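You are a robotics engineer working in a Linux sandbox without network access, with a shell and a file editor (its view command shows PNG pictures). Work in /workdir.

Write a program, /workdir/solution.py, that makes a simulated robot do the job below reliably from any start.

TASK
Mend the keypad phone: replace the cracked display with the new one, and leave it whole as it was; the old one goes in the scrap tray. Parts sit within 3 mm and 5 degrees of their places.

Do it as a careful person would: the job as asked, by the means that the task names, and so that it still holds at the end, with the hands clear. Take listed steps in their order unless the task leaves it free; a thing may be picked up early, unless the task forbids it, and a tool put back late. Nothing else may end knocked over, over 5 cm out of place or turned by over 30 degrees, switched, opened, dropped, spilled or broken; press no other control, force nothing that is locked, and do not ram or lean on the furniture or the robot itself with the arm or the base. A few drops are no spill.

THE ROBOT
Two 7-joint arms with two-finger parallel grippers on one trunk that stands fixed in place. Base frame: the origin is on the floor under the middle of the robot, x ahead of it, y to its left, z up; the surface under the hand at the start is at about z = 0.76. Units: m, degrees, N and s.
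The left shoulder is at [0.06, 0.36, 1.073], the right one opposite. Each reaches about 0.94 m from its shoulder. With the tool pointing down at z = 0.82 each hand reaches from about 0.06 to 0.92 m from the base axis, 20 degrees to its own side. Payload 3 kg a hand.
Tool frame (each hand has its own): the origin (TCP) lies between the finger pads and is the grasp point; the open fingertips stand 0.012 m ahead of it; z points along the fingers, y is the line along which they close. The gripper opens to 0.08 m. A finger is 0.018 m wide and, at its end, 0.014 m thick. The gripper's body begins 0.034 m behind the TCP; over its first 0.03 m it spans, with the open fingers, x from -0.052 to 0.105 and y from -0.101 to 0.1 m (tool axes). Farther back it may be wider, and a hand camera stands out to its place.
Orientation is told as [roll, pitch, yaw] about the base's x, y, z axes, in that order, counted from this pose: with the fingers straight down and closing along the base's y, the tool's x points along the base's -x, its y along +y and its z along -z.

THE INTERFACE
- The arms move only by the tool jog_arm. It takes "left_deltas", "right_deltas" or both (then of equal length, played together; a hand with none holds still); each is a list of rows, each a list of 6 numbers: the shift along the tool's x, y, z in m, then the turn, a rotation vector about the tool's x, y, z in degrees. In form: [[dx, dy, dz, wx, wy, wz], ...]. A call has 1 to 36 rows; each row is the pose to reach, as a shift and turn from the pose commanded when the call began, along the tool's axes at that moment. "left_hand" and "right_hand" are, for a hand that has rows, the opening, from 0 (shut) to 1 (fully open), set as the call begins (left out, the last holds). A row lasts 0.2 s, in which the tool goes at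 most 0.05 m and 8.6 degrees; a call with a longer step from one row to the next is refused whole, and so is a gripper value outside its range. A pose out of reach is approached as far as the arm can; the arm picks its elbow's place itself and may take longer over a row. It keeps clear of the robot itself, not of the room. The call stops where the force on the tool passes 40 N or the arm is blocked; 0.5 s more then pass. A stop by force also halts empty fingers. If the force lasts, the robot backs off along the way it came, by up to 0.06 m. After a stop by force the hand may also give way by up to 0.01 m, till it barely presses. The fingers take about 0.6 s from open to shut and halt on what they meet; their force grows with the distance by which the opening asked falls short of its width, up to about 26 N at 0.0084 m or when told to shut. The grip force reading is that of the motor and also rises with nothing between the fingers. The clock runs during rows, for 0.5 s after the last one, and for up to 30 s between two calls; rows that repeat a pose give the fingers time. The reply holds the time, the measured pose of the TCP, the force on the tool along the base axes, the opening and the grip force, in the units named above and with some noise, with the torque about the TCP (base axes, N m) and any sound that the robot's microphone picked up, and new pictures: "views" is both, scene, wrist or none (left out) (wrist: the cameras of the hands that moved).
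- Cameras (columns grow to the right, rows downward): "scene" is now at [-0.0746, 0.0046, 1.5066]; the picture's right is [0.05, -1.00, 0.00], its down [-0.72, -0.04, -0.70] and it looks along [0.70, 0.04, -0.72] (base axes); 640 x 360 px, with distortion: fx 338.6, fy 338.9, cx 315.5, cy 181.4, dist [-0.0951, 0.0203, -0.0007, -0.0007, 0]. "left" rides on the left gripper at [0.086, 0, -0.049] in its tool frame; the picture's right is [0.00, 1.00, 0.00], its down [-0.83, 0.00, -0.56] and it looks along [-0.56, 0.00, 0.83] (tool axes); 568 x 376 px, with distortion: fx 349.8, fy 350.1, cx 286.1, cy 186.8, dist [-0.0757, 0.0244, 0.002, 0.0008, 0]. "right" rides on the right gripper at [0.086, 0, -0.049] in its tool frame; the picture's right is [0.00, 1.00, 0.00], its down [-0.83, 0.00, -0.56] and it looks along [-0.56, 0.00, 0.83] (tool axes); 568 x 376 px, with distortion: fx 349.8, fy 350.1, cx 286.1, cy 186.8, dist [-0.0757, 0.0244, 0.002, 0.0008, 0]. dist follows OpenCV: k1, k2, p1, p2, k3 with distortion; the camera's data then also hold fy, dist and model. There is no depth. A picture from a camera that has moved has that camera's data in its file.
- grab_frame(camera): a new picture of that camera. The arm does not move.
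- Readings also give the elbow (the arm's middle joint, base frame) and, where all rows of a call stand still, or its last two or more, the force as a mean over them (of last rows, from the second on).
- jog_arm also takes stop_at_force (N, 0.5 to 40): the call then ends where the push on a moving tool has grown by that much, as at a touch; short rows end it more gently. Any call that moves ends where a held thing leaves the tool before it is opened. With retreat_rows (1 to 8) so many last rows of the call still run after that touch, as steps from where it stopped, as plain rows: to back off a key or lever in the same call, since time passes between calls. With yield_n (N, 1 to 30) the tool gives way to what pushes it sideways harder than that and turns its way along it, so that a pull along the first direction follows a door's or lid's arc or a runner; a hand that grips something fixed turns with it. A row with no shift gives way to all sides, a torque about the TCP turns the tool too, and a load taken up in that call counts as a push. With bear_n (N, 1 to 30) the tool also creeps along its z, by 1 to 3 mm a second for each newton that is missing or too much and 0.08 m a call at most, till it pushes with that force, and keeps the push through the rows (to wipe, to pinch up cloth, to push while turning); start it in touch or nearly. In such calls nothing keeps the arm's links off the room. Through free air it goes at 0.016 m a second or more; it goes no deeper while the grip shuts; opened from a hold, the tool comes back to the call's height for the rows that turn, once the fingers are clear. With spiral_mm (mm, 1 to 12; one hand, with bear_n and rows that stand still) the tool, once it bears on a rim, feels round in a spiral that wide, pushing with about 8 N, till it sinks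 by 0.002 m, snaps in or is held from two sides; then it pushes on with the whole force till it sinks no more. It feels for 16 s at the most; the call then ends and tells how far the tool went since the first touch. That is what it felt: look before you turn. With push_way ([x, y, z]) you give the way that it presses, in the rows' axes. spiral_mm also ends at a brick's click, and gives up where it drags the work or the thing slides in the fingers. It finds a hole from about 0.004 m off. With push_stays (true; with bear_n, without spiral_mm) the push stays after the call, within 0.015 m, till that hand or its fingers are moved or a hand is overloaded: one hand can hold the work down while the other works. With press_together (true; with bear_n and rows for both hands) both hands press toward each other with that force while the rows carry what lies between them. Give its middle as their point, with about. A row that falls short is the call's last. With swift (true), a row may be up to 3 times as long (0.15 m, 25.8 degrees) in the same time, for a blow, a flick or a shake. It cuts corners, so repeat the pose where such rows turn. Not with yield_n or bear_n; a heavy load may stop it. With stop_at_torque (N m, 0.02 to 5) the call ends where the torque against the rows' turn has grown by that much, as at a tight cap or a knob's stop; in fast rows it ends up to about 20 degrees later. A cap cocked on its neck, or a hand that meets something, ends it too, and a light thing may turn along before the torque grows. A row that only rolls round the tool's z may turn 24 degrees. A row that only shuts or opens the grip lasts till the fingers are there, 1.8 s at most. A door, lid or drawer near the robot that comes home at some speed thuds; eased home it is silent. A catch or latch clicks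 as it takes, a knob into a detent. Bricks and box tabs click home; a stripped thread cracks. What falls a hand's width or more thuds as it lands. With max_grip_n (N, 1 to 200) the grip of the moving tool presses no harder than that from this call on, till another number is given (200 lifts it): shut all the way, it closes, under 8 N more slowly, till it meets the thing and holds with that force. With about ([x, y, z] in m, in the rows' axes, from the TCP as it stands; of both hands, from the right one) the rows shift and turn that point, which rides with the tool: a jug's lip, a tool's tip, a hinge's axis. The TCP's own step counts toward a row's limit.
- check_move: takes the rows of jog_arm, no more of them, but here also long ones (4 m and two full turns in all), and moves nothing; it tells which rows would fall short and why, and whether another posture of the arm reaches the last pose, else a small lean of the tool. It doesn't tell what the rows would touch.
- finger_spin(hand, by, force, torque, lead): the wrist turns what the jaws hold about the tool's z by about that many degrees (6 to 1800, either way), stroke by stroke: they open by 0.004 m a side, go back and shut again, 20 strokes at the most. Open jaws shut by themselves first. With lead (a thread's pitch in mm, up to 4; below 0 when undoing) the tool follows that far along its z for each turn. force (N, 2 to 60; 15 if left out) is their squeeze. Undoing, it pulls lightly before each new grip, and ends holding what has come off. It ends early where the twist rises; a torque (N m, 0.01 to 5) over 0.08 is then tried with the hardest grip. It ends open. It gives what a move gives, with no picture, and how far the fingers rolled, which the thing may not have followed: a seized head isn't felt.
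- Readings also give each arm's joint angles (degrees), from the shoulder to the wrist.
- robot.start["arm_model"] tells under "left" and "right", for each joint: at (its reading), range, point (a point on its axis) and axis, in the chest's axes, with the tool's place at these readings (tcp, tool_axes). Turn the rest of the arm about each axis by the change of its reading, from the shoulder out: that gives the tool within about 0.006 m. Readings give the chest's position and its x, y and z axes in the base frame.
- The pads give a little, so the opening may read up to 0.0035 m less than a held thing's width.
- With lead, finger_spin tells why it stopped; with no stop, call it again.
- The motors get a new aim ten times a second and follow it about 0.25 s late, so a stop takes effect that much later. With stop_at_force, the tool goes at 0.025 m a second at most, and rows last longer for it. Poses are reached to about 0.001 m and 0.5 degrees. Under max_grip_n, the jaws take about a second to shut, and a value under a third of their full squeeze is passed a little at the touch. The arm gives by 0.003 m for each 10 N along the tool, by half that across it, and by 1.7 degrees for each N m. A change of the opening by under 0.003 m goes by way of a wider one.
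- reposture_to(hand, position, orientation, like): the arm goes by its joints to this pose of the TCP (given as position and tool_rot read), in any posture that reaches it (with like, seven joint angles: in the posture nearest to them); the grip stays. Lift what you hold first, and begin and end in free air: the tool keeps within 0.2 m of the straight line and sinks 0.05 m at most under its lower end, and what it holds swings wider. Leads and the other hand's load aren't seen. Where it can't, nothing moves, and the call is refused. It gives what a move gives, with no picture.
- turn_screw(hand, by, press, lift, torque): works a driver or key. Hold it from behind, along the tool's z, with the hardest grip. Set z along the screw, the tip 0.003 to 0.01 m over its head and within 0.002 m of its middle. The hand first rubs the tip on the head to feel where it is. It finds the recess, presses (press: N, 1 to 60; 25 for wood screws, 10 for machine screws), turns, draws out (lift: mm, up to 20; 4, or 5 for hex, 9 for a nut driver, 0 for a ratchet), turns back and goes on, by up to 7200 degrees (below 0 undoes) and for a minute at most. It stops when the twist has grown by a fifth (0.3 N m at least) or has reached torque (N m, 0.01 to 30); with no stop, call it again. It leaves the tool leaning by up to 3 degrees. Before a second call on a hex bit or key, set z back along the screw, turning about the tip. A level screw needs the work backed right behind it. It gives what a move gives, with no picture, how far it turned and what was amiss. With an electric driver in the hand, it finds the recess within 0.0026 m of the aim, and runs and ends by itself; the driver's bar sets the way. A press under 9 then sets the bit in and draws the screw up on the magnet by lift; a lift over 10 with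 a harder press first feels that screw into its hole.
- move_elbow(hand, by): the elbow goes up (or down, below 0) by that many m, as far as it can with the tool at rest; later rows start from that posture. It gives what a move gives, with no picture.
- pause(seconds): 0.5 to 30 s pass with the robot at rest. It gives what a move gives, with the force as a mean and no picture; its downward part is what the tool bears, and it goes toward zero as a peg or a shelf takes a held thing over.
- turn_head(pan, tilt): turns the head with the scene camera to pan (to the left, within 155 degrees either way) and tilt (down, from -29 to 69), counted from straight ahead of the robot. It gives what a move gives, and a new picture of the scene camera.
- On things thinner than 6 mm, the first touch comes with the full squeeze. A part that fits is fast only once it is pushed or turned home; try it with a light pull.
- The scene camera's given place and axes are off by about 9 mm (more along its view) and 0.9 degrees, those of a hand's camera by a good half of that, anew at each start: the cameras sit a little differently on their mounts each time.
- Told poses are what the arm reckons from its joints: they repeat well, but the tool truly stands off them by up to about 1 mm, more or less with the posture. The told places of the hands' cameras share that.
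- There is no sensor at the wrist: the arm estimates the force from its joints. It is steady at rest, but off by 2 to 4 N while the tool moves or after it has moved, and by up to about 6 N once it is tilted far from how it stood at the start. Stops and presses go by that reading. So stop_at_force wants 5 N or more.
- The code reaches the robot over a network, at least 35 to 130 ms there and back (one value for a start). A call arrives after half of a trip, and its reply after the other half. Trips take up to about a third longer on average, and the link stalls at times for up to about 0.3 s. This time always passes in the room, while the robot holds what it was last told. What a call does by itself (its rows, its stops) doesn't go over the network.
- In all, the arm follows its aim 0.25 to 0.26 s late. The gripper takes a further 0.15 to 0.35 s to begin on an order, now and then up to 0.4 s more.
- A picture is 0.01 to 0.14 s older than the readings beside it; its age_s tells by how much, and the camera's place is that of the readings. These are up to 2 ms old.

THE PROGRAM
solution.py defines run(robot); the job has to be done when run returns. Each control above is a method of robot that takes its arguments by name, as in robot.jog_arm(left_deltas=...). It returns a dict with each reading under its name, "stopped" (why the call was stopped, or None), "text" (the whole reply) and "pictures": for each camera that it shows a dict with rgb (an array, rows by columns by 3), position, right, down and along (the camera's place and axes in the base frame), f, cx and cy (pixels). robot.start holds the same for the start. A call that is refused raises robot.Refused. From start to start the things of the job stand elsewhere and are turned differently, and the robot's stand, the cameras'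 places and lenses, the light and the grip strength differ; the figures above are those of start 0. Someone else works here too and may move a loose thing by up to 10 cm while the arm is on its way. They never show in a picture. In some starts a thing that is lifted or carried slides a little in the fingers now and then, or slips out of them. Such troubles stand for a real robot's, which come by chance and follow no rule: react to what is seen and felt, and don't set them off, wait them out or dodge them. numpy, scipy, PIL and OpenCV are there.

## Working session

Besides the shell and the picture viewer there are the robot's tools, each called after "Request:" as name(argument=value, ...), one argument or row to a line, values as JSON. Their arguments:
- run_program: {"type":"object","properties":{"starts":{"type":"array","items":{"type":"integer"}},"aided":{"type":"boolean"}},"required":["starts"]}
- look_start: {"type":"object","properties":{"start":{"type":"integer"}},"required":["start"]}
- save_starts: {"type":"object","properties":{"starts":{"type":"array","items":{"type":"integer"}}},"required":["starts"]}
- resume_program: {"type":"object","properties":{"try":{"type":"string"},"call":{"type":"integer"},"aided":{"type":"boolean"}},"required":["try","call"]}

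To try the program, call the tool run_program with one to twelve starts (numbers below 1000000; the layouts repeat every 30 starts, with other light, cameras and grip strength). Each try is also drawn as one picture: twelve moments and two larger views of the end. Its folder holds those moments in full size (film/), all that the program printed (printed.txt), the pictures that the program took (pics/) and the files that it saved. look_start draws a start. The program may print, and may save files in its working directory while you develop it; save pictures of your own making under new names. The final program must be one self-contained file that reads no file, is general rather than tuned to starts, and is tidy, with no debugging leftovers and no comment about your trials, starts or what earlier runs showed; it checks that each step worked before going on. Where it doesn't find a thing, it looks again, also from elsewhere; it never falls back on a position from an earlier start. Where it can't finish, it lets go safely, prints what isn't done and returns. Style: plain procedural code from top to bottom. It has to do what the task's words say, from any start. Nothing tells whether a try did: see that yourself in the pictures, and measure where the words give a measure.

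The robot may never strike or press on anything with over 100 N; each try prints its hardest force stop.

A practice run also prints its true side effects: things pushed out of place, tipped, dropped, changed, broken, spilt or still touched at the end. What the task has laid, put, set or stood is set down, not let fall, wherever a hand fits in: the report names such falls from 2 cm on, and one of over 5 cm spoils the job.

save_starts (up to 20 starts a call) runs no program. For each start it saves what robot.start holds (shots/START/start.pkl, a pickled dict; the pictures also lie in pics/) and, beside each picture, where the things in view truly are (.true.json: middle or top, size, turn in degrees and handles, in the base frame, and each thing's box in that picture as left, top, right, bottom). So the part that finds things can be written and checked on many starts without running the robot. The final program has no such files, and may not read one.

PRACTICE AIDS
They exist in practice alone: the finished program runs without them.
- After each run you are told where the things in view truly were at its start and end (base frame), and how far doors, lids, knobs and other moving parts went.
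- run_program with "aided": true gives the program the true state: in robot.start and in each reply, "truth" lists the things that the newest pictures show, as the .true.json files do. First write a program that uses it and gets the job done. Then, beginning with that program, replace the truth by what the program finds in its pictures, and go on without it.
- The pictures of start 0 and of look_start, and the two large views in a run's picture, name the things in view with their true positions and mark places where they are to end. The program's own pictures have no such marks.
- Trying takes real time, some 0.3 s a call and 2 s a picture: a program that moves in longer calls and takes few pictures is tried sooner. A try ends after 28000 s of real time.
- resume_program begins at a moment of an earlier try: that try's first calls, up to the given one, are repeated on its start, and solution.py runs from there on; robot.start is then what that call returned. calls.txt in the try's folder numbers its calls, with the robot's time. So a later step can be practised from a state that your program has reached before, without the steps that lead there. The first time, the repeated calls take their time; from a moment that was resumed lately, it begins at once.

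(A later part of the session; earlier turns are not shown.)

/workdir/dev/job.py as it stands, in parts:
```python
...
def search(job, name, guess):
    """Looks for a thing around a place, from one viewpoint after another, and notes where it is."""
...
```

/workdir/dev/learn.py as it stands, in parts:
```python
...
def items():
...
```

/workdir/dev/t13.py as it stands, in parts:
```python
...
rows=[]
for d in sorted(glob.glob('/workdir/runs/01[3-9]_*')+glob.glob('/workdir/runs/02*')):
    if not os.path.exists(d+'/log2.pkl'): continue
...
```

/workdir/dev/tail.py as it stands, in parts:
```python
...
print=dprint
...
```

Request:
run_program(
  starts=[30,31,32,33,34,35,36,37,38,39],
  aided=true,
)

```text
start 30: the program ran to its end; ended at 389 s after 258 calls; force stops 0; side effects: none; picture: runs/020_start30/film.png
truly, at the start (base frame, m): new display middle [0.592, 0.028, 0.776], turned -123.0 degrees; steel bezel middle [0.712, 0.145, 0.794], turned -90.0 degrees; keypad middle [0.66, 0.145, 0.796], turned -90.0 degrees; phone chassis middle [0.69, 0.145, 0.786], turned -90.0 degrees; front shell middle [0.69, 0.145, 0.794], turned -90.0 degrees; torch bumper middle [0.751, 0.145, 0.795], turned -90.0 degrees; plain bumper middle [0.628, 0.145, 0.794], turned -90.0 degrees; cracked display middle [0.716, 0.145, 0.793], turned -90.0 degrees; scrap top [0.578, -0.143, 0.764], turned -77.0 degrees; scrap tray middle [0.578, -0.143, 0.77], turned -77.0 degrees; charging plug middle [0.673, -0.23, 0.763], turned -90.0 degrees; charging cable middle [0.641, -0.313, 0.763]; phone with a flat battery middle [0.8, -0.16, 0.764], turned 90.0 degrees; display rest middle [0.592, 0.028, 0.766], turned -123.0 degrees; spare battery middle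 [0.815, -0.09, 0.763], turned -90.0 degrees; spare battery middle [0.815, -0.025, 0.763], turned -90.0 degrees
truly, at the end (base frame, m): new display middle [0.716, 0.145, 0.793], turned -90.0 degrees; steel bezel middle [0.712, 0.145, 0.794], turned -90.0 degrees; keypad middle [0.66, 0.145, 0.796], turned -90.0 degrees; front shell middle [0.69, 0.145, 0.794], turned -90.0 degrees; torch bumper middle [0.751, 0.145, 0.795], turned -90.0 degrees; plain bumper middle [0.628, 0.145, 0.794], turned -90.0 degrees; cracked display middle [0.58, -0.143, 0.766], turned -77.0 degrees; scrap top [0.579, -0.143, 0.764], turned -77.0 degrees; charging cable middle [0.641, -0.313, 0.763]; leaflet middle [0.74, 0.555, 0.862], turned -79.0 degrees; charging plug middle [0.673, -0.23, 0.763], turned -90.0 degrees; bench charger middle [0.74, -0.46, 0.777], turned -90.0 degrees; scrap tray middle [0.579, -0.143, 0.77], turned -77.0 degrees
cpu 15 t 389.4 OK []

start 31: the program ran to its end; ended at 419 s after 288 calls; force stops 0; side effects: none; picture: runs/020_start31/film.png
truly, at the start (base frame, m): new display middle [0.71, -0.017, 0.776], turned -76.0 degrees; steel bezel middle [0.812, 0.095, 0.794], turned -90.0 degrees; keypad middle [0.76, 0.095, 0.796], turned -90.0 degrees; phone chassis middle [0.79, 0.095, 0.786], turned -90.0 degrees; front shell middle [0.79, 0.095, 0.794], turned -90.0 degrees; torch bumper middle [0.851, 0.095, 0.795], turned -90.0 degrees; plain bumper middle [0.728, 0.095, 0.794], turned -90.0 degrees; cracked display middle [0.816, 0.095, 0.793], turned -90.0 degrees; scrap top [0.727, -0.185, 0.764], turned -81.0 degrees; scrap tray middle [0.727, -0.185, 0.77], turned -81.0 degrees; charging cable middle [0.741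, -0.363, 0.763]; charging plug middle [0.773, -0.28, 0.763], turned -90.0 degrees; leaflet middle [0.832, 0.402, 0.862], turned -85.0 degrees; display rest middle [0.71, -0.017, 0.766], turned -76.0 degrees; phone with a flat battery middle [0.9, -0.21, 0.764], turned 90.0 degrees
truly, at the end (base frame, m): new display middle [0.816, 0.095, 0.793], turned -90.0 degrees; steel bezel middle [0.812, 0.095, 0.794], turned -90.0 degrees; keypad middle [0.759, 0.095, 0.796], turned -90.0 degrees; front shell middle [0.79, 0.095, 0.794], turned -90.0 degrees; torch bumper middle [0.851, 0.095, 0.795], turned -90.0 degrees; plain bumper middle [0.728, 0.095, 0.794], turned -90.0 degrees; cracked display middle [0.728, -0.185, 0.766], turned -81.0 degrees; scrap top [0.727, -0.185, 0.764], turned -81.0 degrees; charging cable middle [0.741, -0.363, 0.763]; leaflet middle [0.832, 0.402, 0.862], turned -85.0 degrees; charging plug middle [0.773, -0.28, 0.763], turned -90.0 degrees; scrap tray middle [0.727, -0.185, 0.77], turned -81.0 degrees
cpu 15 t 418.9 OK []

start 32: the program ran to its end; ended at 420 s after 294 calls; force stops 0; side effects: none; picture: runs/020_start32/film.png
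truly, at the start (base frame, m): new display middle [0.664, 0.05, 0.776], turned -73.0 degrees; steel bezel middle [0.762, 0.145, 0.794], turned -90.0 degrees; keypad middle [0.71, 0.145, 0.796], turned -90.0 degrees; phone chassis middle [0.74, 0.145, 0.786], turned -90.0 degrees; front shell middle [0.74, 0.145, 0.794], turned -90.0 degrees; torch bumper middle [0.801, 0.145, 0.795], turned -90.0 degrees; plain bumper middle [0.678, 0.145, 0.794], turned -90.0 degrees; cracked display middle [0.766, 0.145, 0.793], turned -90.0 degrees; scrap top [0.626, -0.134, 0.764], turned -86.0 degrees; scrap tray middle [0.626, -0.134, 0.77], turned -86.0 degrees; display rest middle [0.664, 0.05, 0.766], turned -73.0 degrees; leaflet middle [0.783, 0.556, 0.862], turned -86.0 degrees; charging plug middle [0.723, -0.23, 0.763], turned -90.0 degrees; charging cable middle [0.691, -0.313, 0.763]
truly, at the end (base frame, m): new display middle [0.766, 0.145, 0.793], turned -90.0 degrees; steel bezel middle [0.761, 0.145, 0.794], turned -90.0 degrees; keypad middle [0.709, 0.144, 0.796], turned -90.0 degrees; front shell middle [0.74, 0.145, 0.794], turned -90.0 degrees; torch bumper middle [0.801, 0.145, 0.795], turned -90.0 degrees; plain bumper middle [0.678, 0.145, 0.794], turned -90.0 degrees; cracked display middle [0.627, -0.134, 0.766], turned -85.0 degrees; scrap top [0.626, -0.134, 0.764], turned -86.0 degrees; charging cable middle [0.691, -0.313, 0.763]; scrap tray middle [0.626, -0.134, 0.77], turned -86.0 degrees; leaflet middle [0.783, 0.556, 0.862], turned -86.0 degrees; charging plug middle [0.723, -0.23, 0.763], turned -90.0 degrees; bench charger middle [0.79, -0.46, 0.777], turned -90.0 degrees
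cpu 15 t 420.1 OK []

start 33: the program ran to its end; ended at 383 s after 266 calls; force stops 0; side effects: none; picture: runs/020_start33/film.png
truly, at the start (base frame, m): new display middle [0.758, -0.023, 0.776], turned -70.0 degrees; steel bezel middle [0.762, 0.095, 0.794], turned -90.0 degrees; keypad middle [0.71, 0.095, 0.796], turned -90.0 degrees; phone chassis middle [0.74, 0.095, 0.786], turned -90.0 degrees; front shell middle [0.74, 0.095, 0.794], turned -90.0 degrees; torch bumper middle [0.801, 0.095, 0.795], turned -90.0 degrees; plain bumper middle [0.678, 0.095, 0.794], turned -90.0 degrees; cracked display middle [0.766, 0.095, 0.793], turned -90.0 degrees; scrap top [0.61, -0.044, 0.764], turned -92.0 degrees; scrap tray middle [0.61, -0.044, 0.77], turned -92.0 degrees; charging plug middle [0.723, -0.28, 0.763], turned -90.0 degrees; charging cable middle [0.691, -0.363, 0.763]; display rest middle [0.758, -0.023, 0.766], turned -70.0 degrees; phone with a flat battery middle [0.85, -0.21, 0.764], turned 90.0 degrees; spare battery middle [0.865, -0.14, 0.763], turned -90.0 degrees; leaflet middle [0.799, 0.399, 0.862], turned -97.0 degrees
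truly, at the end (base frame, m): new display middle [0.765, 0.095, 0.793], turned -90.0 degrees; steel bezel middle [0.761, 0.095, 0.794], turned -90.0 degrees; keypad middle [0.71, 0.094, 0.796], turned -90.0 degrees; front shell middle [0.74, 0.095, 0.794], turned -90.0 degrees; torch bumper middle [0.801, 0.095, 0.795], turned -90.0 degrees; plain bumper middle [0.678, 0.095, 0.794], turned -90.0 degrees; cracked display middle [0.611, -0.044, 0.766], turned -92.0 degrees; scrap top [0.61, -0.044, 0.764], turned -92.0 degrees; charging cable middle [0.691, -0.363, 0.763]; charging plug middle [0.723, -0.28, 0.763], turned -90.0 degrees; leaflet middle [0.799, 0.399, 0.862], turned -97.0 degrees; bench charger middle [0.79, -0.51, 0.777], turned -90.0 degrees
cpu 15 t 383.1 OK []

start 34: the program ran to its end; ended at 392 s after 266 calls; force stops 0; side effects: none; picture: runs/020_start34/film.png
truly, at the start (base frame, m): new display middle [0.724, 0.112, 0.776], turned -88.0 degrees; steel bezel middle [0.812, 0.195, 0.794], turned -90.0 degrees; keypad middle [0.76, 0.195, 0.796], turned -90.0 degrees; phone chassis middle [0.79, 0.195, 0.786], turned -90.0 degrees; front shell middle [0.79, 0.195, 0.794], turned -90.0 degrees; torch bumper middle [0.851, 0.195, 0.795], turned -90.0 degrees; plain bumper middle [0.728, 0.195, 0.794], turned -90.0 degrees; cracked display middle [0.816, 0.195, 0.793], turned -90.0 degrees; scrap top [0.712, -0.074, 0.764], turned -93.0 degrees; scrap tray middle [0.712, -0.074, 0.77], turned -93.0 degrees; charging plug middle [0.773, -0.18, 0.763], turned -90.0 degrees; charging cable middle [0.741, -0.263, 0.763]; leaflet middle [0.833, 0.509, 0.862], turned -76.0 degrees; display rest middle [0.724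, 0.112, 0.766], turned -88.0 degrees; phone with a flat battery middle [0.9, -0.11, 0.764], turned 90.0 degrees; spare battery middle [0.915, -0.04, 0.763], turned -90.0 degrees
truly, at the end (base frame, m): new display middle [0.816, 0.195, 0.793], turned -90.0 degrees; steel bezel middle [0.811, 0.195, 0.794], turned -90.0 degrees; keypad middle [0.76, 0.195, 0.796], turned -90.0 degrees; front shell middle [0.79, 0.195, 0.794], turned -90.0 degrees; torch bumper middle [0.851, 0.195, 0.795], turned -90.0 degrees; plain bumper middle [0.728, 0.195, 0.794], turned -90.0 degrees; cracked display middle [0.713, -0.074, 0.766], turned -93.0 degrees; scrap top [0.713, -0.074, 0.764], turned -93.0 degrees; charging cable middle [0.741, -0.263, 0.763]; leaflet middle [0.833, 0.509, 0.862], turned -76.0 degrees
cpu 15 t 392.2 OK []

start 35: the program ran to its end; ended at 443 s after 291 calls; force stops 0; side effects: none; picture: runs/020_start35/film.png
truly, at the start (base frame, m): new display middle [0.658, -0.004, 0.776], turned -128.0 degrees; steel bezel middle [0.762, 0.095, 0.794], turned -90.0 degrees; keypad middle [0.71, 0.095, 0.796], turned -90.0 degrees; phone chassis middle [0.74, 0.095, 0.786], turned -90.0 degrees; front shell middle [0.74, 0.095, 0.794], turned -90.0 degrees; torch bumper middle [0.801, 0.095, 0.795], turned -90.0 degrees; plain bumper middle [0.678, 0.095, 0.794], turned -90.0 degrees; cracked display middle [0.766, 0.095, 0.793], turned -90.0 degrees; scrap top [0.599, -0.141, 0.764], turned -79.0 degrees; scrap tray middle [0.599, -0.141, 0.77], turned -79.0 degrees; leaflet middle [0.787, 0.505, 0.862], turned -90.0 degrees; charging plug middle [0.723, -0.28, 0.763], turned -90.0 degrees; charging cable middle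 [0.691, -0.363, 0.763]; display rest middle [0.658, -0.004, 0.766], turned -128.0 degrees
truly, at the end (base frame, m): new display middle [0.766, 0.095, 0.793], turned -90.0 degrees; steel bezel middle [0.762, 0.095, 0.794], turned -89.0 degrees; keypad middle [0.71, 0.095, 0.796], turned -90.0 degrees; front shell middle [0.74, 0.095, 0.794], turned -90.0 degrees; torch bumper middle [0.801, 0.095, 0.795], turned -90.0 degrees; plain bumper middle [0.678, 0.095, 0.794], turned -89.0 degrees; cracked display middle [0.599, -0.142, 0.766], turned -80.0 degrees; scrap top [0.599, -0.142, 0.764], turned -79.0 degrees; charging cable middle [0.691, -0.363, 0.763]; scrap tray middle [0.599, -0.142, 0.77], turned -79.0 degrees; charging plug middle [0.723, -0.28, 0.763], turned -90.0 degrees; leaflet middle [0.787, 0.505, 0.862], turned -90.0 degrees; bench charger middle [0.79, -0.51, 0.777], turned -90.0 degrees
cpu 19 t 442.8 OK ['plain bumper: it slipped out of the fingers']

start 36: the program ran to its end; ended at 404 s after 268 calls; force stops 0; side effects: none; picture: runs/020_start36/film.png
truly, at the start (base frame, m): new display middle [0.666, -0.082, 0.776], turned -84.0 degrees; steel bezel middle [0.712, 0.045, 0.794], turned -90.0 degrees; keypad middle [0.66, 0.045, 0.796], turned -90.0 degrees; phone chassis middle [0.69, 0.045, 0.786], turned -90.0 degrees; front shell middle [0.69, 0.045, 0.794], turned -90.0 degrees; torch bumper middle [0.751, 0.045, 0.795], turned -90.0 degrees; plain bumper middle [0.628, 0.045, 0.794], turned -90.0 degrees; cracked display middle [0.716, 0.045, 0.793], turned -90.0 degrees; scrap top [0.639, -0.195, 0.764], turned -94.0 degrees; leaflet middle [0.732, 0.445, 0.862], turned -81.0 degrees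; scrap tray middle [0.639, -0.195, 0.77], turned -94.0 degrees; charging plug middle [0.673, -0.33, 0.763], turned -90.0 degrees; display rest middle [0.666, -0.082, 0.766], turned -84.0 degrees; charging cable middle [0.641, -0.413, 0.763]; phone with a flat battery middle [0.8, -0.26, 0.764], turned 90.0 degrees; spare battery middle [0.815, -0.19, 0.763], turned -90.0 degrees
truly, at the end (base frame, m): new display middle [0.716, 0.045, 0.793], turned -90.0 degrees; steel bezel middle [0.712, 0.045, 0.794], turned -90.0 degrees; keypad middle [0.66, 0.044, 0.796], turned -90.0 degrees; front shell middle [0.69, 0.045, 0.794], turned -90.0 degrees; torch bumper middle [0.751, 0.045, 0.795], turned -90.0 degrees; plain bumper middle [0.628, 0.045, 0.794], turned -90.0 degrees; cracked display middle [0.64, -0.196, 0.766], turned -94.0 degrees; scrap top [0.639, -0.195, 0.764], turned -94.0 degrees; charging cable middle [0.641, -0.413, 0.763]; leaflet middle [0.732, 0.445, 0.862], turned -81.0 degrees; charging plug middle [0.673, -0.33, 0.763], turned -90.0 degrees; scrap tray middle [0.639, -0.195, 0.77], turned -94.0 degrees; bench charger middle [0.74, -0.56, 0.777], turned -90.0 degrees
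truly, parts that move: warming plate key slides from 0 (shut) to 2 (open) mm: -0 at the start, -0 to -0 on the way, -0 at the end
cpu 19 t 403.8 OK ['plain bumper: it was not where it had been']

start 37: the program ran to its end; ended at 403 s after 274 calls; force stops 0; side effects: none; picture: runs/020_start37/film.png
truly, at the start (base frame, m): new display middle [0.66, 0.092, 0.776], turned -81.0 degrees; steel bezel middle [0.762, 0.195, 0.794], turned -90.0 degrees; keypad middle [0.71, 0.195, 0.796], turned -90.0 degrees; phone chassis middle [0.74, 0.195, 0.786], turned -90.0 degrees; front shell middle [0.74, 0.195, 0.794], turned -90.0 degrees; torch bumper middle [0.801, 0.195, 0.795], turned -90.0 degrees; plain bumper middle [0.678, 0.195, 0.794], turned -90.0 degrees; cracked display middle [0.766, 0.195, 0.793], turned -90.0 degrees; scrap top [0.675, -0.071, 0.764], turned -68.0 degrees; scrap tray middle [0.675, -0.071, 0.77], turned -68.0 degrees; charging plug middle [0.723, -0.18, 0.763], turned -90.0 degrees; leaflet middle [0.782, 0.573, 0.862], turned -80.0 degrees; charging cable middle [0.691, -0.263, 0.763]; display rest middle [0.66, 0.092, 0.766], turned -81.0 degrees; phone with a flat battery middle [0.85, -0.11, 0.764], turned 90.0 degrees
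truly, at the end (base frame, m): new display middle [0.766, 0.195, 0.793], turned -90.0 degrees; steel bezel middle [0.762, 0.195, 0.794], turned -90.0 degrees; keypad middle [0.71, 0.195, 0.796], turned -90.0 degrees; front shell middle [0.74, 0.195, 0.794], turned -90.0 degrees; torch bumper middle [0.801, 0.195, 0.795], turned -90.0 degrees; plain bumper middle [0.678, 0.195, 0.794], turned -89.0 degrees; cracked display middle [0.676, -0.07, 0.766], turned -68.0 degrees; scrap top [0.675, -0.071, 0.764], turned -68.0 degrees; charging cable middle [0.691, -0.263, 0.763]; leaflet middle [0.782, 0.573, 0.862], turned -80.0 degrees; bench charger middle [0.79, -0.41, 0.777], turned -90.0 degrees; charging plug middle [0.723, -0.18, 0.763], turned -90.0 degrees
truly, parts that move: warming plate key slides from 0 (shut) to 2 (open) mm: -0 at the start, -0 to -0 on the way, -0 at the end
cpu 15 t 402.5 OK []

start 38: the program ran to its end; ended at 501 s after 356 calls; force stops 0; side effects: none; picture: runs/020_start38/film.png
truly, at the start (base frame, m): new display middle [0.802, 0.109, 0.776], turned -90.0 degrees; steel bezel middle [0.812, 0.245, 0.794], turned -90.0 degrees; keypad middle [0.76, 0.245, 0.796], turned -90.0 degrees; phone chassis middle [0.79, 0.245, 0.786], turned -90.0 degrees; front shell middle [0.79, 0.245, 0.794], turned -90.0 degrees; torch bumper middle [0.851, 0.245, 0.795], turned -90.0 degrees; plain bumper middle [0.728, 0.245, 0.794], turned -90.0 degrees; cracked display middle [0.816, 0.245, 0.793], turned -90.0 degrees; scrap top [0.627, 0.111, 0.764], turned -99.0 degrees; charging cable middle [0.741, -0.213, 0.763]; charging plug middle [0.773, -0.13, 0.763], turned -90.0 degrees; scrap tray middle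 [0.627, 0.111, 0.77], turned -99.0 degrees; display rest middle [0.802, 0.109, 0.766], turned -90.0 degrees
truly, at the end (base frame, m): new display middle [0.816, 0.245, 0.793], turned -90.0 degrees; steel bezel middle [0.812, 0.245, 0.794], turned -90.0 degrees; keypad middle [0.76, 0.245, 0.796], turned -90.0 degrees; front shell middle [0.79, 0.245, 0.794], turned -90.0 degrees; torch bumper middle [0.851, 0.245, 0.795], turned -90.0 degrees; plain bumper middle [0.728, 0.245, 0.794], turned -89.0 degrees; cracked display middle [0.628, 0.112, 0.766], turned -100.0 degrees; scrap top [0.627, 0.111, 0.764], turned -99.0 degrees; scrap tray middle [0.627, 0.111, 0.77], turned -99.0 degrees; charging cable middle [0.741, -0.213, 0.763]
cpu 17 t 500.6 OK ['keypad: it did not go into its seat']

start 39: the program ran to its end; ended at 427 s after 286 calls; force stops 0; side effects: none; picture: runs/020_start39/film.png
truly, at the start (base frame, m): new display middle [0.786, -0.009, 0.776], turned -89.0 degrees; steel bezel middle [0.812, 0.145, 0.794], turned -90.0 degrees; keypad middle [0.76, 0.145, 0.796], turned -90.0 degrees; phone chassis middle [0.79, 0.145, 0.786], turned -90.0 degrees; front shell middle [0.79, 0.145, 0.794], turned -90.0 degrees; torch bumper middle [0.851, 0.145, 0.795], turned -90.0 degrees; plain bumper middle [0.728, 0.145, 0.794], turned -90.0 degrees; cracked display middle [0.816, 0.145, 0.793], turned -90.0 degrees; scrap top [0.718, -0.133, 0.764], turned -68.0 degrees; scrap tray middle [0.718, -0.133, 0.77], turned -68.0 degrees; charging cable middle [0.741, -0.313, 0.763]; charging plug middle [0.773, -0.23, 0.763], turned -90.0 degrees; leaflet middle [0.836, 0.569, 0.862], turned -91.0 degrees; display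 rest middle [0.786, -0.009, 0.766], turned -89.0 degrees; phone with a flat battery middle [0.9, -0.16, 0.764], turned 90.0 degrees
truly, at the end (base frame, m): new display middle [0.816, 0.145, 0.793], turned -90.0 degrees; steel bezel middle [0.812, 0.145, 0.794], turned -90.0 degrees; keypad middle [0.76, 0.145, 0.796], turned -90.0 degrees; front shell middle [0.79, 0.145, 0.794], turned -90.0 degrees; torch bumper middle [0.851, 0.145, 0.795], turned -90.0 degrees; plain bumper middle [0.728, 0.145, 0.794], turned -90.0 degrees; cracked display middle [0.72, -0.133, 0.766], turned -68.0 degrees; scrap top [0.718, -0.133, 0.764], turned -68.0 degrees; charging cable middle [0.741, -0.313, 0.763]
cpu 15 t 426.9 OK []
```

```bash
cd /workdir; grep -n -B34 -A26 "did not go" runs/020_start38/trace.txt | grep -vE "spot" | cut -c1-175; grep -E "heard: pop" runs/020_*/moves.txt | grep -v "/pick " | cut -c1-190; cd dev; sed -i "s#glob.glob('/workdir/runs/01\[3-9\]_\*')+##" t13.py; python3 t13.py | grep -vE "cols|min|max"
```

```text
88-[150 t227.2 p51]   near bezel [632.8, 324.7, 760.2, -0.0, -0.0, 0.0] (0.99, [0.99, 0.99]) TRUE [632.0, 325.0, 760.0] yaw 0.0 tilt 0
89-[155 t233.3 p52]   held bezel [-0.3, 0.1, -12.6, 0.2, -0.1, -0.1] [0.88] at [632.4, 324.9, 774.1, 0.1, -0.0, -0.0] TRUE [632.0, 326.0, 774.0] yaw 0.0 tilt 0
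90-[157 t237.4 p53]   held bezel [-0.5, 0.0, -12.5, 0.2, -0.1, -0.1] [0.81] at [814.7, 243.2, 802.7, 0.1, -0.0, -0.0] TRUE [815.0, 244.0, 802.0] yaw 0.0 tilt 0
91-[162 t243.0 p53]   lower bezel 2.5
92-[165 t245.9 p54]   held bezel [-0.3, 0.0, -12.5, 0.2, -0.2, -0.1] [0.89] at [816.0, 244.7, 794.3, 0.1, -0.1, 0.0] TRUE [816.0, 245.0, 794.0] yaw 0.0 tilt 0
93-[167 t247.9 p55]   held bezel [-0.5, 0.1, -12.3, 0.1, -0.2, -0.2] [0.81] at [816.3, 244.6, 802.6, 0.0, -0.1, -0.1] TRUE [816.0, 245.0, 802.0] yaw 0.0 tilt 0
94-[174 t255.2 p55]   lower bezel 0.6
95-[177 t258.3 p56]   held bezel [-0.2, 0.0, -12.4, 0.3, -0.2, -0.0] [0.9] at [816.3, 244.0, 792.5, -0.0, -0.1, 0.2] TRUE [816.0, 245.0, 792.0] yaw 0.0 tilt 0
96-[180 t262.0 p57]   near bezel [816.5, 244.2, 792.5, 0.0, -0.0, 0.1] (0.98, [0.98, 0.98]) TRUE [816.0, 245.0, 792.0] yaw 0.0 tilt 0
97-[180 t262.0 p57]   seated? bezel True [0.9, -0.1, 0.4, 0.0, -0.0, -0.1]
98-[180 t262.0 p57] done: bezel to its seat
99-[180 t262.0 p57] ===== keypad seat
100-[182 t265.9 p58]   near keypad [632.9, 404.3, 760.0, 0.0, -0.0, -0.1] (0.81, [0.81, 0.81]) TRUE [632.0, 405.0, 760.0] yaw 0.0 tilt 0
101-[185 t269.1 p59]   near keypad [632.6, 404.1, 760.3, 0.0, -0.0, -0.1] (0.87, [0.87, 0.86, 0.86]) TRUE [632.0, 405.0, 760.0] yaw 0.0 tilt 0
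102-[190 t275.1 p60]   held keypad [0.1, 0.1, -12.1, 0.6, -0.1, 0.0] [0.8] at [632.3, 404.2, 775.4, 0.5, -0.0, -0.1] TRUE [632.0, 405.0, 775.0] yaw 0.0 tilt 0
103-[192 t279.4 p61]   held keypad [0.6, 0.1, -12.5, 0.6, -0.1, 0.1] [0.83] at [759.8, 244.6, 803.7, 0.1, -0.0, 0.1] TRUE [759.0, 245.0, 803.0] yaw 0.0 tilt 0
104-[199 t286.9 p61]   lower keypad 1.5
105-[202 t289.8 p62]   held keypad [0.6, 0.2, -12.6, 0.7, -0.1, 0.2] [0.82] at [760.4, 244.3, 792.0, 0.3, -0.1, 0.3] TRUE [760.0, 245.0, 791.0] yaw 0.0 tilt 0
106-[204 t292.0 p63]   held keypad [0.6, 0.2, -12.5, 0.7, -0.1, 0.1] [0.83] at [760.0, 244.4, 803.2, 0.2, -0.0, 0.1] TRUE [759.0, 245.0, 803.0] yaw 0.0 tilt 0
107-[209 t297.9 p63]   lower keypad 1.4
108-[212 t301.0 p64]   held keypad [0.5, 0.2, -12.5, 0.7, -0.1, 0.2] [0.81] at [760.1, 243.6, 792.0, 0.3, -0.1, 0.2] TRUE [760.0, 244.0, 791.0] yaw 0.0 tilt 0
109-[214 t303.2 p65]   held keypad [0.6, 0.2, -12.6, 0.7, -0.1, 0.2] [0.83] at [760.0, 244.0, 803.1, 0.2, -0.0, 0.2] TRUE [759.0, 245.0, 803.0] yaw 0.0 tilt 0
110-[219 t309.1 p65]   lower keypad 1.6
111-[222 t312.1 p66]   held keypad [0.6, 0.2, -12.6, 0.7, -0.1, 0.1] [0.81] at [760.3, 244.7, 792.1, -0.1, 0.1, 0.1] TRUE [760.0, 246.0, 791.0] yaw 0.0 tilt 1
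112-[224 t314.4 p67]   held keypad [0.6, 0.1, -12.6, 0.6, -0.1, 0.1] [0.83] at [760.0, 245.0, 802.6, -0.3, 0.2, 0.1] TRUE [759.0, 246.0, 802.0] yaw 0.0 tilt 1
113-[227 t318.6 p67]   lower keypad 1.5
114-[230 t321.7 p68]   held keypad [0.7, 0.2, -12.6, 0.7, -0.1, 0.1] [0.82] at [760.1, 243.7, 792.0, 0.5, -0.1, 0.3] TRUE [759.0, 244.0, 791.0] yaw 0.0 tilt 0
115-[232 t324.0 p69]   held keypad [0.7, 0.2, -12.6, 0.7, -0.1, 0.1] [0.83] at [759.6, 243.8, 802.6, 0.4, -0.1, 0.3] TRUE [759.0, 244.0, 802.0] yaw 0.0 tilt 0
116-[239 t331.6 p69]   lower keypad 1.5
117-[242 t334.8 p70]   held keypad [0.6, 0.2, -12.6, 0.7, -0.1, 0.1] [0.81] at [761.1, 244.8, 792.0, 0.3, -0.0, 0.0] TRUE [760.0, 245.0, 792.0] yaw 0.0 tilt 0
118-[244 t336.9 p71]   held keypad [0.7, 0.2, -12.6, 0.7, -0.1, 0.1] [0.83] at [760.9, 244.4, 802.4, 0.2, 0.1, -0.1] TRUE [760.0, 245.0, 802.0] yaw 0.0 tilt 0
119-[247 t341.2 p71]   lower keypad 1.4
120-[250 t344.3 p72]   held keypad [0.6, 0.2, -12.5, 0.7, -0.1, 0.1] [0.82] at [759.3, 244.0, 792.1, -0.0, -0.0, 0.3] TRUE [759.0, 245.0, 791.0] yaw 0.0 tilt 1
121-[252 t346.5 p73]   held keypad [0.7, 0.2, -12.6, 0.6, -0.2, 0.1] [0.83] at [759.7, 244.1, 802.8, -0.2, -0.1, 0.2] TRUE [759.0, 245.0, 802.0] yaw 0.0 tilt 1
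122:[252 t346.5 p73] keypad: it did not go into its seat
124-[254 t350.8 p74]   held keypad [0.2, 0.1, -12.2, 0.6, -0.2, 0.0] [0.81] at [631.3, 404.4, 774.6, -0.2, -0.1, 0.1] TRUE [631.0, 405.0, 774.0] yaw 0.0 tilt 1
125-[255 t353.2 p74]   lower keypad -0.2
126-[258 t356.7 p75]   near keypad [631.8, 404.5, 759.9, 0.0, -0.0, -0.4] (0.81, [0.81, 0.81, 0.81]) TRUE [631.0, 405.0, 760.0] yaw 0.0 tilt 0
127-[258 t356.7 p75] done: keypad to its bench
128-[260 t360.6 p76]   near bezel [816.7, 244.2, 792.4, -0.0, -0.0, 0.1] (0.98, [0.98, 0.98]) TRUE [816.0, 245.0, 792.0] yaw 0.0 tilt 0
129-[260 t360.6 p76]   seated? bezel True [1.1, -0.1, 0.3, -0.0, -0.0, 0.0]
130-[260 t360.6 p76] ===== keypad seat
131-[262 t364.5 p77]   near keypad [632.1, 404.3, 759.9, -0.0, -0.0, -0.4] (0.81, [0.81, 0.81]) TRUE [631.0, 405.0, 760.0] yaw 0.0 tilt 0
132-[265 t367.8 p78]   near keypad [631.4, 404.2, 760.6, 0.0, -0.0, -0.4] (0.86, [0.86, 0.86, 0.86]) TRUE [631.0, 405.0, 760.0] yaw 0.0 tilt 0
133-[270 t373.8 p79]   held keypad [-0.2, 0.2, -13.8, 0.2, -0.0, 0.1] [0.83] at [631.0, 404.3, 774.9, 0.3, -0.0, -0.5] TRUE [631.0, 405.0, 774.0] yaw 0.0 tilt 0
134-[272 t378.0 p80]   held keypad [0.3, 0.1, -14.2, 0.4, -0.0, 0.1] [0.8] at [760.5, 243.6, 802.5, 0.4, -0.0, 0.1] TRUE [760.0, 244.0, 802.0] yaw 0.0 tilt 0
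135-[275 t382.3 p80]   lower keypad 0.3
136-[278 t385.4 p81]   held keypad [0.1, 0.1, -14.1, 0.4, -0.0, 0.1] [0.75] at [759.9, 244.2, 791.1, 0.0, -0.0, 0.1] TRUE [760.0, 245.0, 791.0] yaw 0.0 tilt 0
137-[281 t388.6 p82]   near keypad [760.6, 244.4, 790.7, 0.0, -0.0, 0.2] (0.78, [0.78, 0.76]) TRUE [760.0, 245.0, 791.0] yaw 0.0 tilt 0
138-[281 t388.6 p82]   seated? keypad True [0.6, 0.2, 0.1, 0.0, -0.0, 0.1]
139-[281 t388.6 p82] done: keypad to its seat
140-[281 t388.6 p82] ===== front shell seat
141-[283 t392.9 p83]   near front shell [637.7, 489.9, 761.0, 0.0, -0.0, -0.1] (0.93, [0.93, 0.93, 0.93]) TRUE [637.0, 490.0, 760.0] yaw 0.0 tilt 0
142-[286 t396.2 p84]   near front shell [637.2, 489.8, 760.2, -0.0, -0.0, -0.1] (0.89, [0.89, 0.89, 0.89]) TRUE [637.0, 490.0, 760.0] yaw 0.0 tilt 0
143-[291 t402.2 p85]   held front shell [-0.3, 0.1, -13.9, 0.0, -0.1, 0.1] [0.93] at [637.3, 490.0, 774.1, 0.0, -0.0, -0.2] TRUE [637.0, 490.0, 774.0] yaw 0.0 tilt 0
144-[293 t407.3 p86]   held front shell [-0.3, 0.0, -13.9, 0.2, -0.1, 0.1] [0.78] at [789.7, 244.3, 807.6, 0.1, -0.0, 0.3] TRUE [790.0, 245.0, 807.0] yaw 0.0 tilt 0
145-[296 t412.1 p86]    * bring/fit/lower  ['heard: snap']
146-[296 t412.1 p86]   lower front shell 0.2
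147-[297 t413.1 p87]   held front shell [-0.2, 0.0, -14.0, 0.1, -0.1, 0.1] [0.81] at [789.9, 244.0, 789.2, 0.0, -0.0, 0.3] TRUE [790.0, 245.0, 789.0] yaw 0.0 tilt 0
148-[300 t416.8 p88]   near front shell [789.9, 244.2, 789.6, 0.0, -0.0, 0.3] (0.91, [0.91, 0.91, 0.91]) TRUE [790.0, 245.0, 789.0] yaw 0.0 tilt 0
runs/020_start36/moves.txt:34 t52.8 bring/bring/pick/grasp/shut_on/set_fingers left [0.6281, 0.0444, 0.8026] [0.1, -0.1, -0.1] F[0.7, 0.1, -1.3] gap 0.0588  ['heard: pop']
plain bumper 10 3 
  mean [-1.07 -0.17 -0.02  0.08  0.12 -0.02 -0.02] 
  sd   [0.36 0.27 0.17 0.15 0.23 0.17 0.13] 
    020_start32 276 14.4 [-1.2  -0.59] [-0.7  -0.49] [0.2  0.3  0.11] -0.32 0.13 -0.3 False
    020_start34 248 4.1 [-0.77 -0.27] [-0.97 -0.77] [ 0.2   0.09 -0.24] -0.21 -0.46 -0.1 False
    020_start38 338 14.4 [-0.57  0.61] [-0.54  0.55] [-0.1  -0.   -0.01] 0.66 -0.01 -0.1 False
torch bumper 11 1 
  mean [ 1.23  0.34  0.51  0.05  0.1  -0.04 -0.  ] 
  sd   [0.19 0.22 0.43 0.13 0.2  0.13 0.13] 
    020_start35 230 4.3 [1.2  0.43] [1.2  0.53] [-0.1   0.   -0.03] 0.31 0.22 0.0 False
front shell 10 0 
  mean [-0.13  0.   -0.   -0.08 -0.06  0.   -0.02] 
  sd   [0.18 0.23 0.19 0.15 0.14 0.15 0.04] 
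keypad 19 0 
  mean [ 0.02  0.07  0.17  0.04 -0.07  0.04  0.07] 
  sd   [0.49 0.34 0.36 0.31 0.35 0.22 0.11] 
bezel 11 0 
  mean [ 0.05  0.1   0.26  0.11  0.19 -0.12  0.05] 
  sd   [0.36 0.27 0.26 0.26 0.28 0.22 0.05] 
new display 10 0 
  mean [-0.04  0.09  0.17  0.14  0.13  0.02 -0.02] 
  sd   [0.39 0.3  0.28 0.22 0.36 0.33 0.04] 
```

```bash
cd /workdir; awk '($1>=184 && $1<=190) || ($1>=264 && $1<=270)' runs/020_start38/moves.txt | cut -c1-150; python3 - <<'EOF'
import glob,re,collections,ast,numpy as np
G=collections.defaultdict(list)
for d in sorted(glob.glob('/workdir/runs/01[7-9]_*')+glob.glob('/workdir/runs/02*')):
    tr=open(d+'/trace.txt').read().splitlines(); cur=None
    for l in tr:
        m=re.search(r'===== (.*) (\w+)$',l)
        if m: cur=(m[1],'seat' if m[2]=='seat' else 'off')
        m=re.search(r'held .*? (\[.*?\])',l)
        if m and cur:
            v=ast.literal_eval(m[1])
            if abs(v[4])<2: G[cur].append(round(-v[2]-12,1))
            cur=None
for k,v in sorted(G.items()): print(k,len(v),np.round(np.percentile(v,[0,5,25,50,75,95,100]),1))
EOF
```

```text
184 t268.1 bring/bring/pick/grasp left [0.6331, 0.4036, 0.7815] [0.2, 0.1, -0.4] F[1.4, 0.9, 0.7] gap 0.0558  
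185 t269.1 bring/bring/pick/grasp left [0.633, 0.4038, 0.7815] [0.2, 0.1, -0.4] F[1.4, 0.8, 0.5] gap 0.0558  
186 t270.5 bring/bring/pick/grasp left [0.6322, 0.4036, 0.7743] [0.2, 0.1, -0.4] F[0.6, 0.3, 0.0] gap 0.0558  
187 t272.2 bring/bring/pick/grasp/shut_on/set_fingers left [0.632, 0.4043, 0.7743] [-0.1, 0.1, -0.1] F[0.6, 0.7, 0.0] gap 0.0432  
188 t273.4 bring/bring/pick left [0.6323, 0.4044, 0.7803] [-0.1, 0.1, -0.1] F[1.0, 0.8, -0.7] gap 0.0432  
189 t274.1 bring/bring/pick left [0.6321, 0.4042, 0.7875] [-0.1, 0.1, -0.1] F[2.2, 0.1, -1.3] gap 0.0432  
190 t275.1 bring/bring/pick/see_held left [0.6322, 0.4041, 0.7875] [-0.1, 0.1, -0.1] F[2.1, 0.2, -1.3] gap 0.0432  
264 t366.8 bring/bring/pick/grasp left [0.632, 0.4039, 0.7807] [-0.1, 0.0, -0.2] F[0.5, -0.1, -0.2] gap 0.0561  
265 t367.8 bring/bring/pick/grasp left [0.632, 0.404, 0.7809] [-0.1, 0.0, -0.2] F[0.7, -0.2, -0.3] gap 0.0561  
266 t369.2 bring/bring/pick/grasp left [0.6314, 0.4044, 0.7748] [0.2, 0.0, -0.5] F[1.8, 0.5, 0.4] gap 0.0561  
267 t370.9 bring/bring/pick/grasp/shut_on/set_fingers left [0.6313, 0.4041, 0.7748] [0.1, 0.0, -0.6] F[1.0, 0.3, 0.4] gap 0.0429  
268 t372.1 bring/bring/pick left [0.6314, 0.404, 0.7805] [0.1, 0.0, -0.6] F[1.2, 0.9, 0.0] gap 0.0429  
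269 t372.8 bring/bring/pick left [0.6312, 0.4041, 0.7889] [0.1, 0.1, -0.6] F[0.9, -0.7, -0.7] gap 0.0429  
270 t373.8 bring/bring/pick/see_held left [0.6312, 0.4041, 0.7887] [0.1, 0.0, -0.6] F[0.6, -0.6, -0.5] gap 0.0429  Traceback (most recent call last):
  File "<stdin>", line 11, in <module>
IndexError: list index out of range
```

```bash
cd /workdir; cat > dev/t14.py <<'EOF'
import glob,re,collections,ast,numpy as np,sys
G=collections.defaultdict(list)
for d in sorted(sum((glob.glob('/workdir/runs/'+p) for p in sys.argv[1:]),[])):
    tr=open(d+'/trace.txt').read().splitlines(); cur=None
    for l in tr:
        m=re.search(r'===== (.*) (\w+)$',l)
        if m: cur=(m[1],'seat' if m[2]=='seat' else 'off')
        m=re.search(r'\]   held [a-z ]* (\[.*?\])',l)
        if m and cur:
            v=ast.literal_eval(m[1])
            if abs(v[4])<2: G[cur].append(round(-v[2]-12,1))
            cur=None
for k,v in sorted(G.items()): print(k,len(v),np.round(np.percentile(v,[0,5,25,50,75,95,100]),1))
EOF
python3 dev/t14.py '01[7-9]_*' '02*'; cd dev; python3 show.py 020_start38 60 79 62 81 sc=1.6 cols=2 crop=100,0,470,230
```

```text
('bezel', 'off') 29 [-0.1  0.   0.4  0.5  0.8  1.1  1.2]
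('bezel', 'seat') 30 [-0.1  0.1  0.3  0.6  0.8  1.1  1.6]
('cracked display', 'off') 28 [0.3 1.5 1.8 2.  2.4 2.6 3.2]
('front shell', 'off') 30 [1.1 1.2 1.6 1.8 2.  2.8 4.5]
('front shell', 'seat') 30 [1.1 1.2 1.6 1.8 1.9 2.2 2.4]
('keypad', 'off') 28 [1.  1.1 1.6 1.8 2.1 2.4 2.7]
('keypad', 'seat') 34 [0.1 1.1 1.4 1.7 2.  2.2 5.9]
('new display', 'off') 1 [4.3 4.3 4.3 4.3 4.3 4.3 4.3]
('new display', 'seat') 28 [0.9 1.2 1.6 1.8 1.9 2.1 2.2]
('plain bumper', 'off') 31 [5.7 5.7 6.  6.1 6.2 6.4 6.5]
('plain bumper', 'seat') 35 [3.3 4.2 5.2 5.3 5.5 6.1 6.7]
('torch bumper', 'off') 23 [4.7 5.4 6.  6.1 6.2 6.4 6.4]
('torch bumper', 'seat') 24 [4.4 4.5 5.2 5.4 5.7 6.6 6.8]
```

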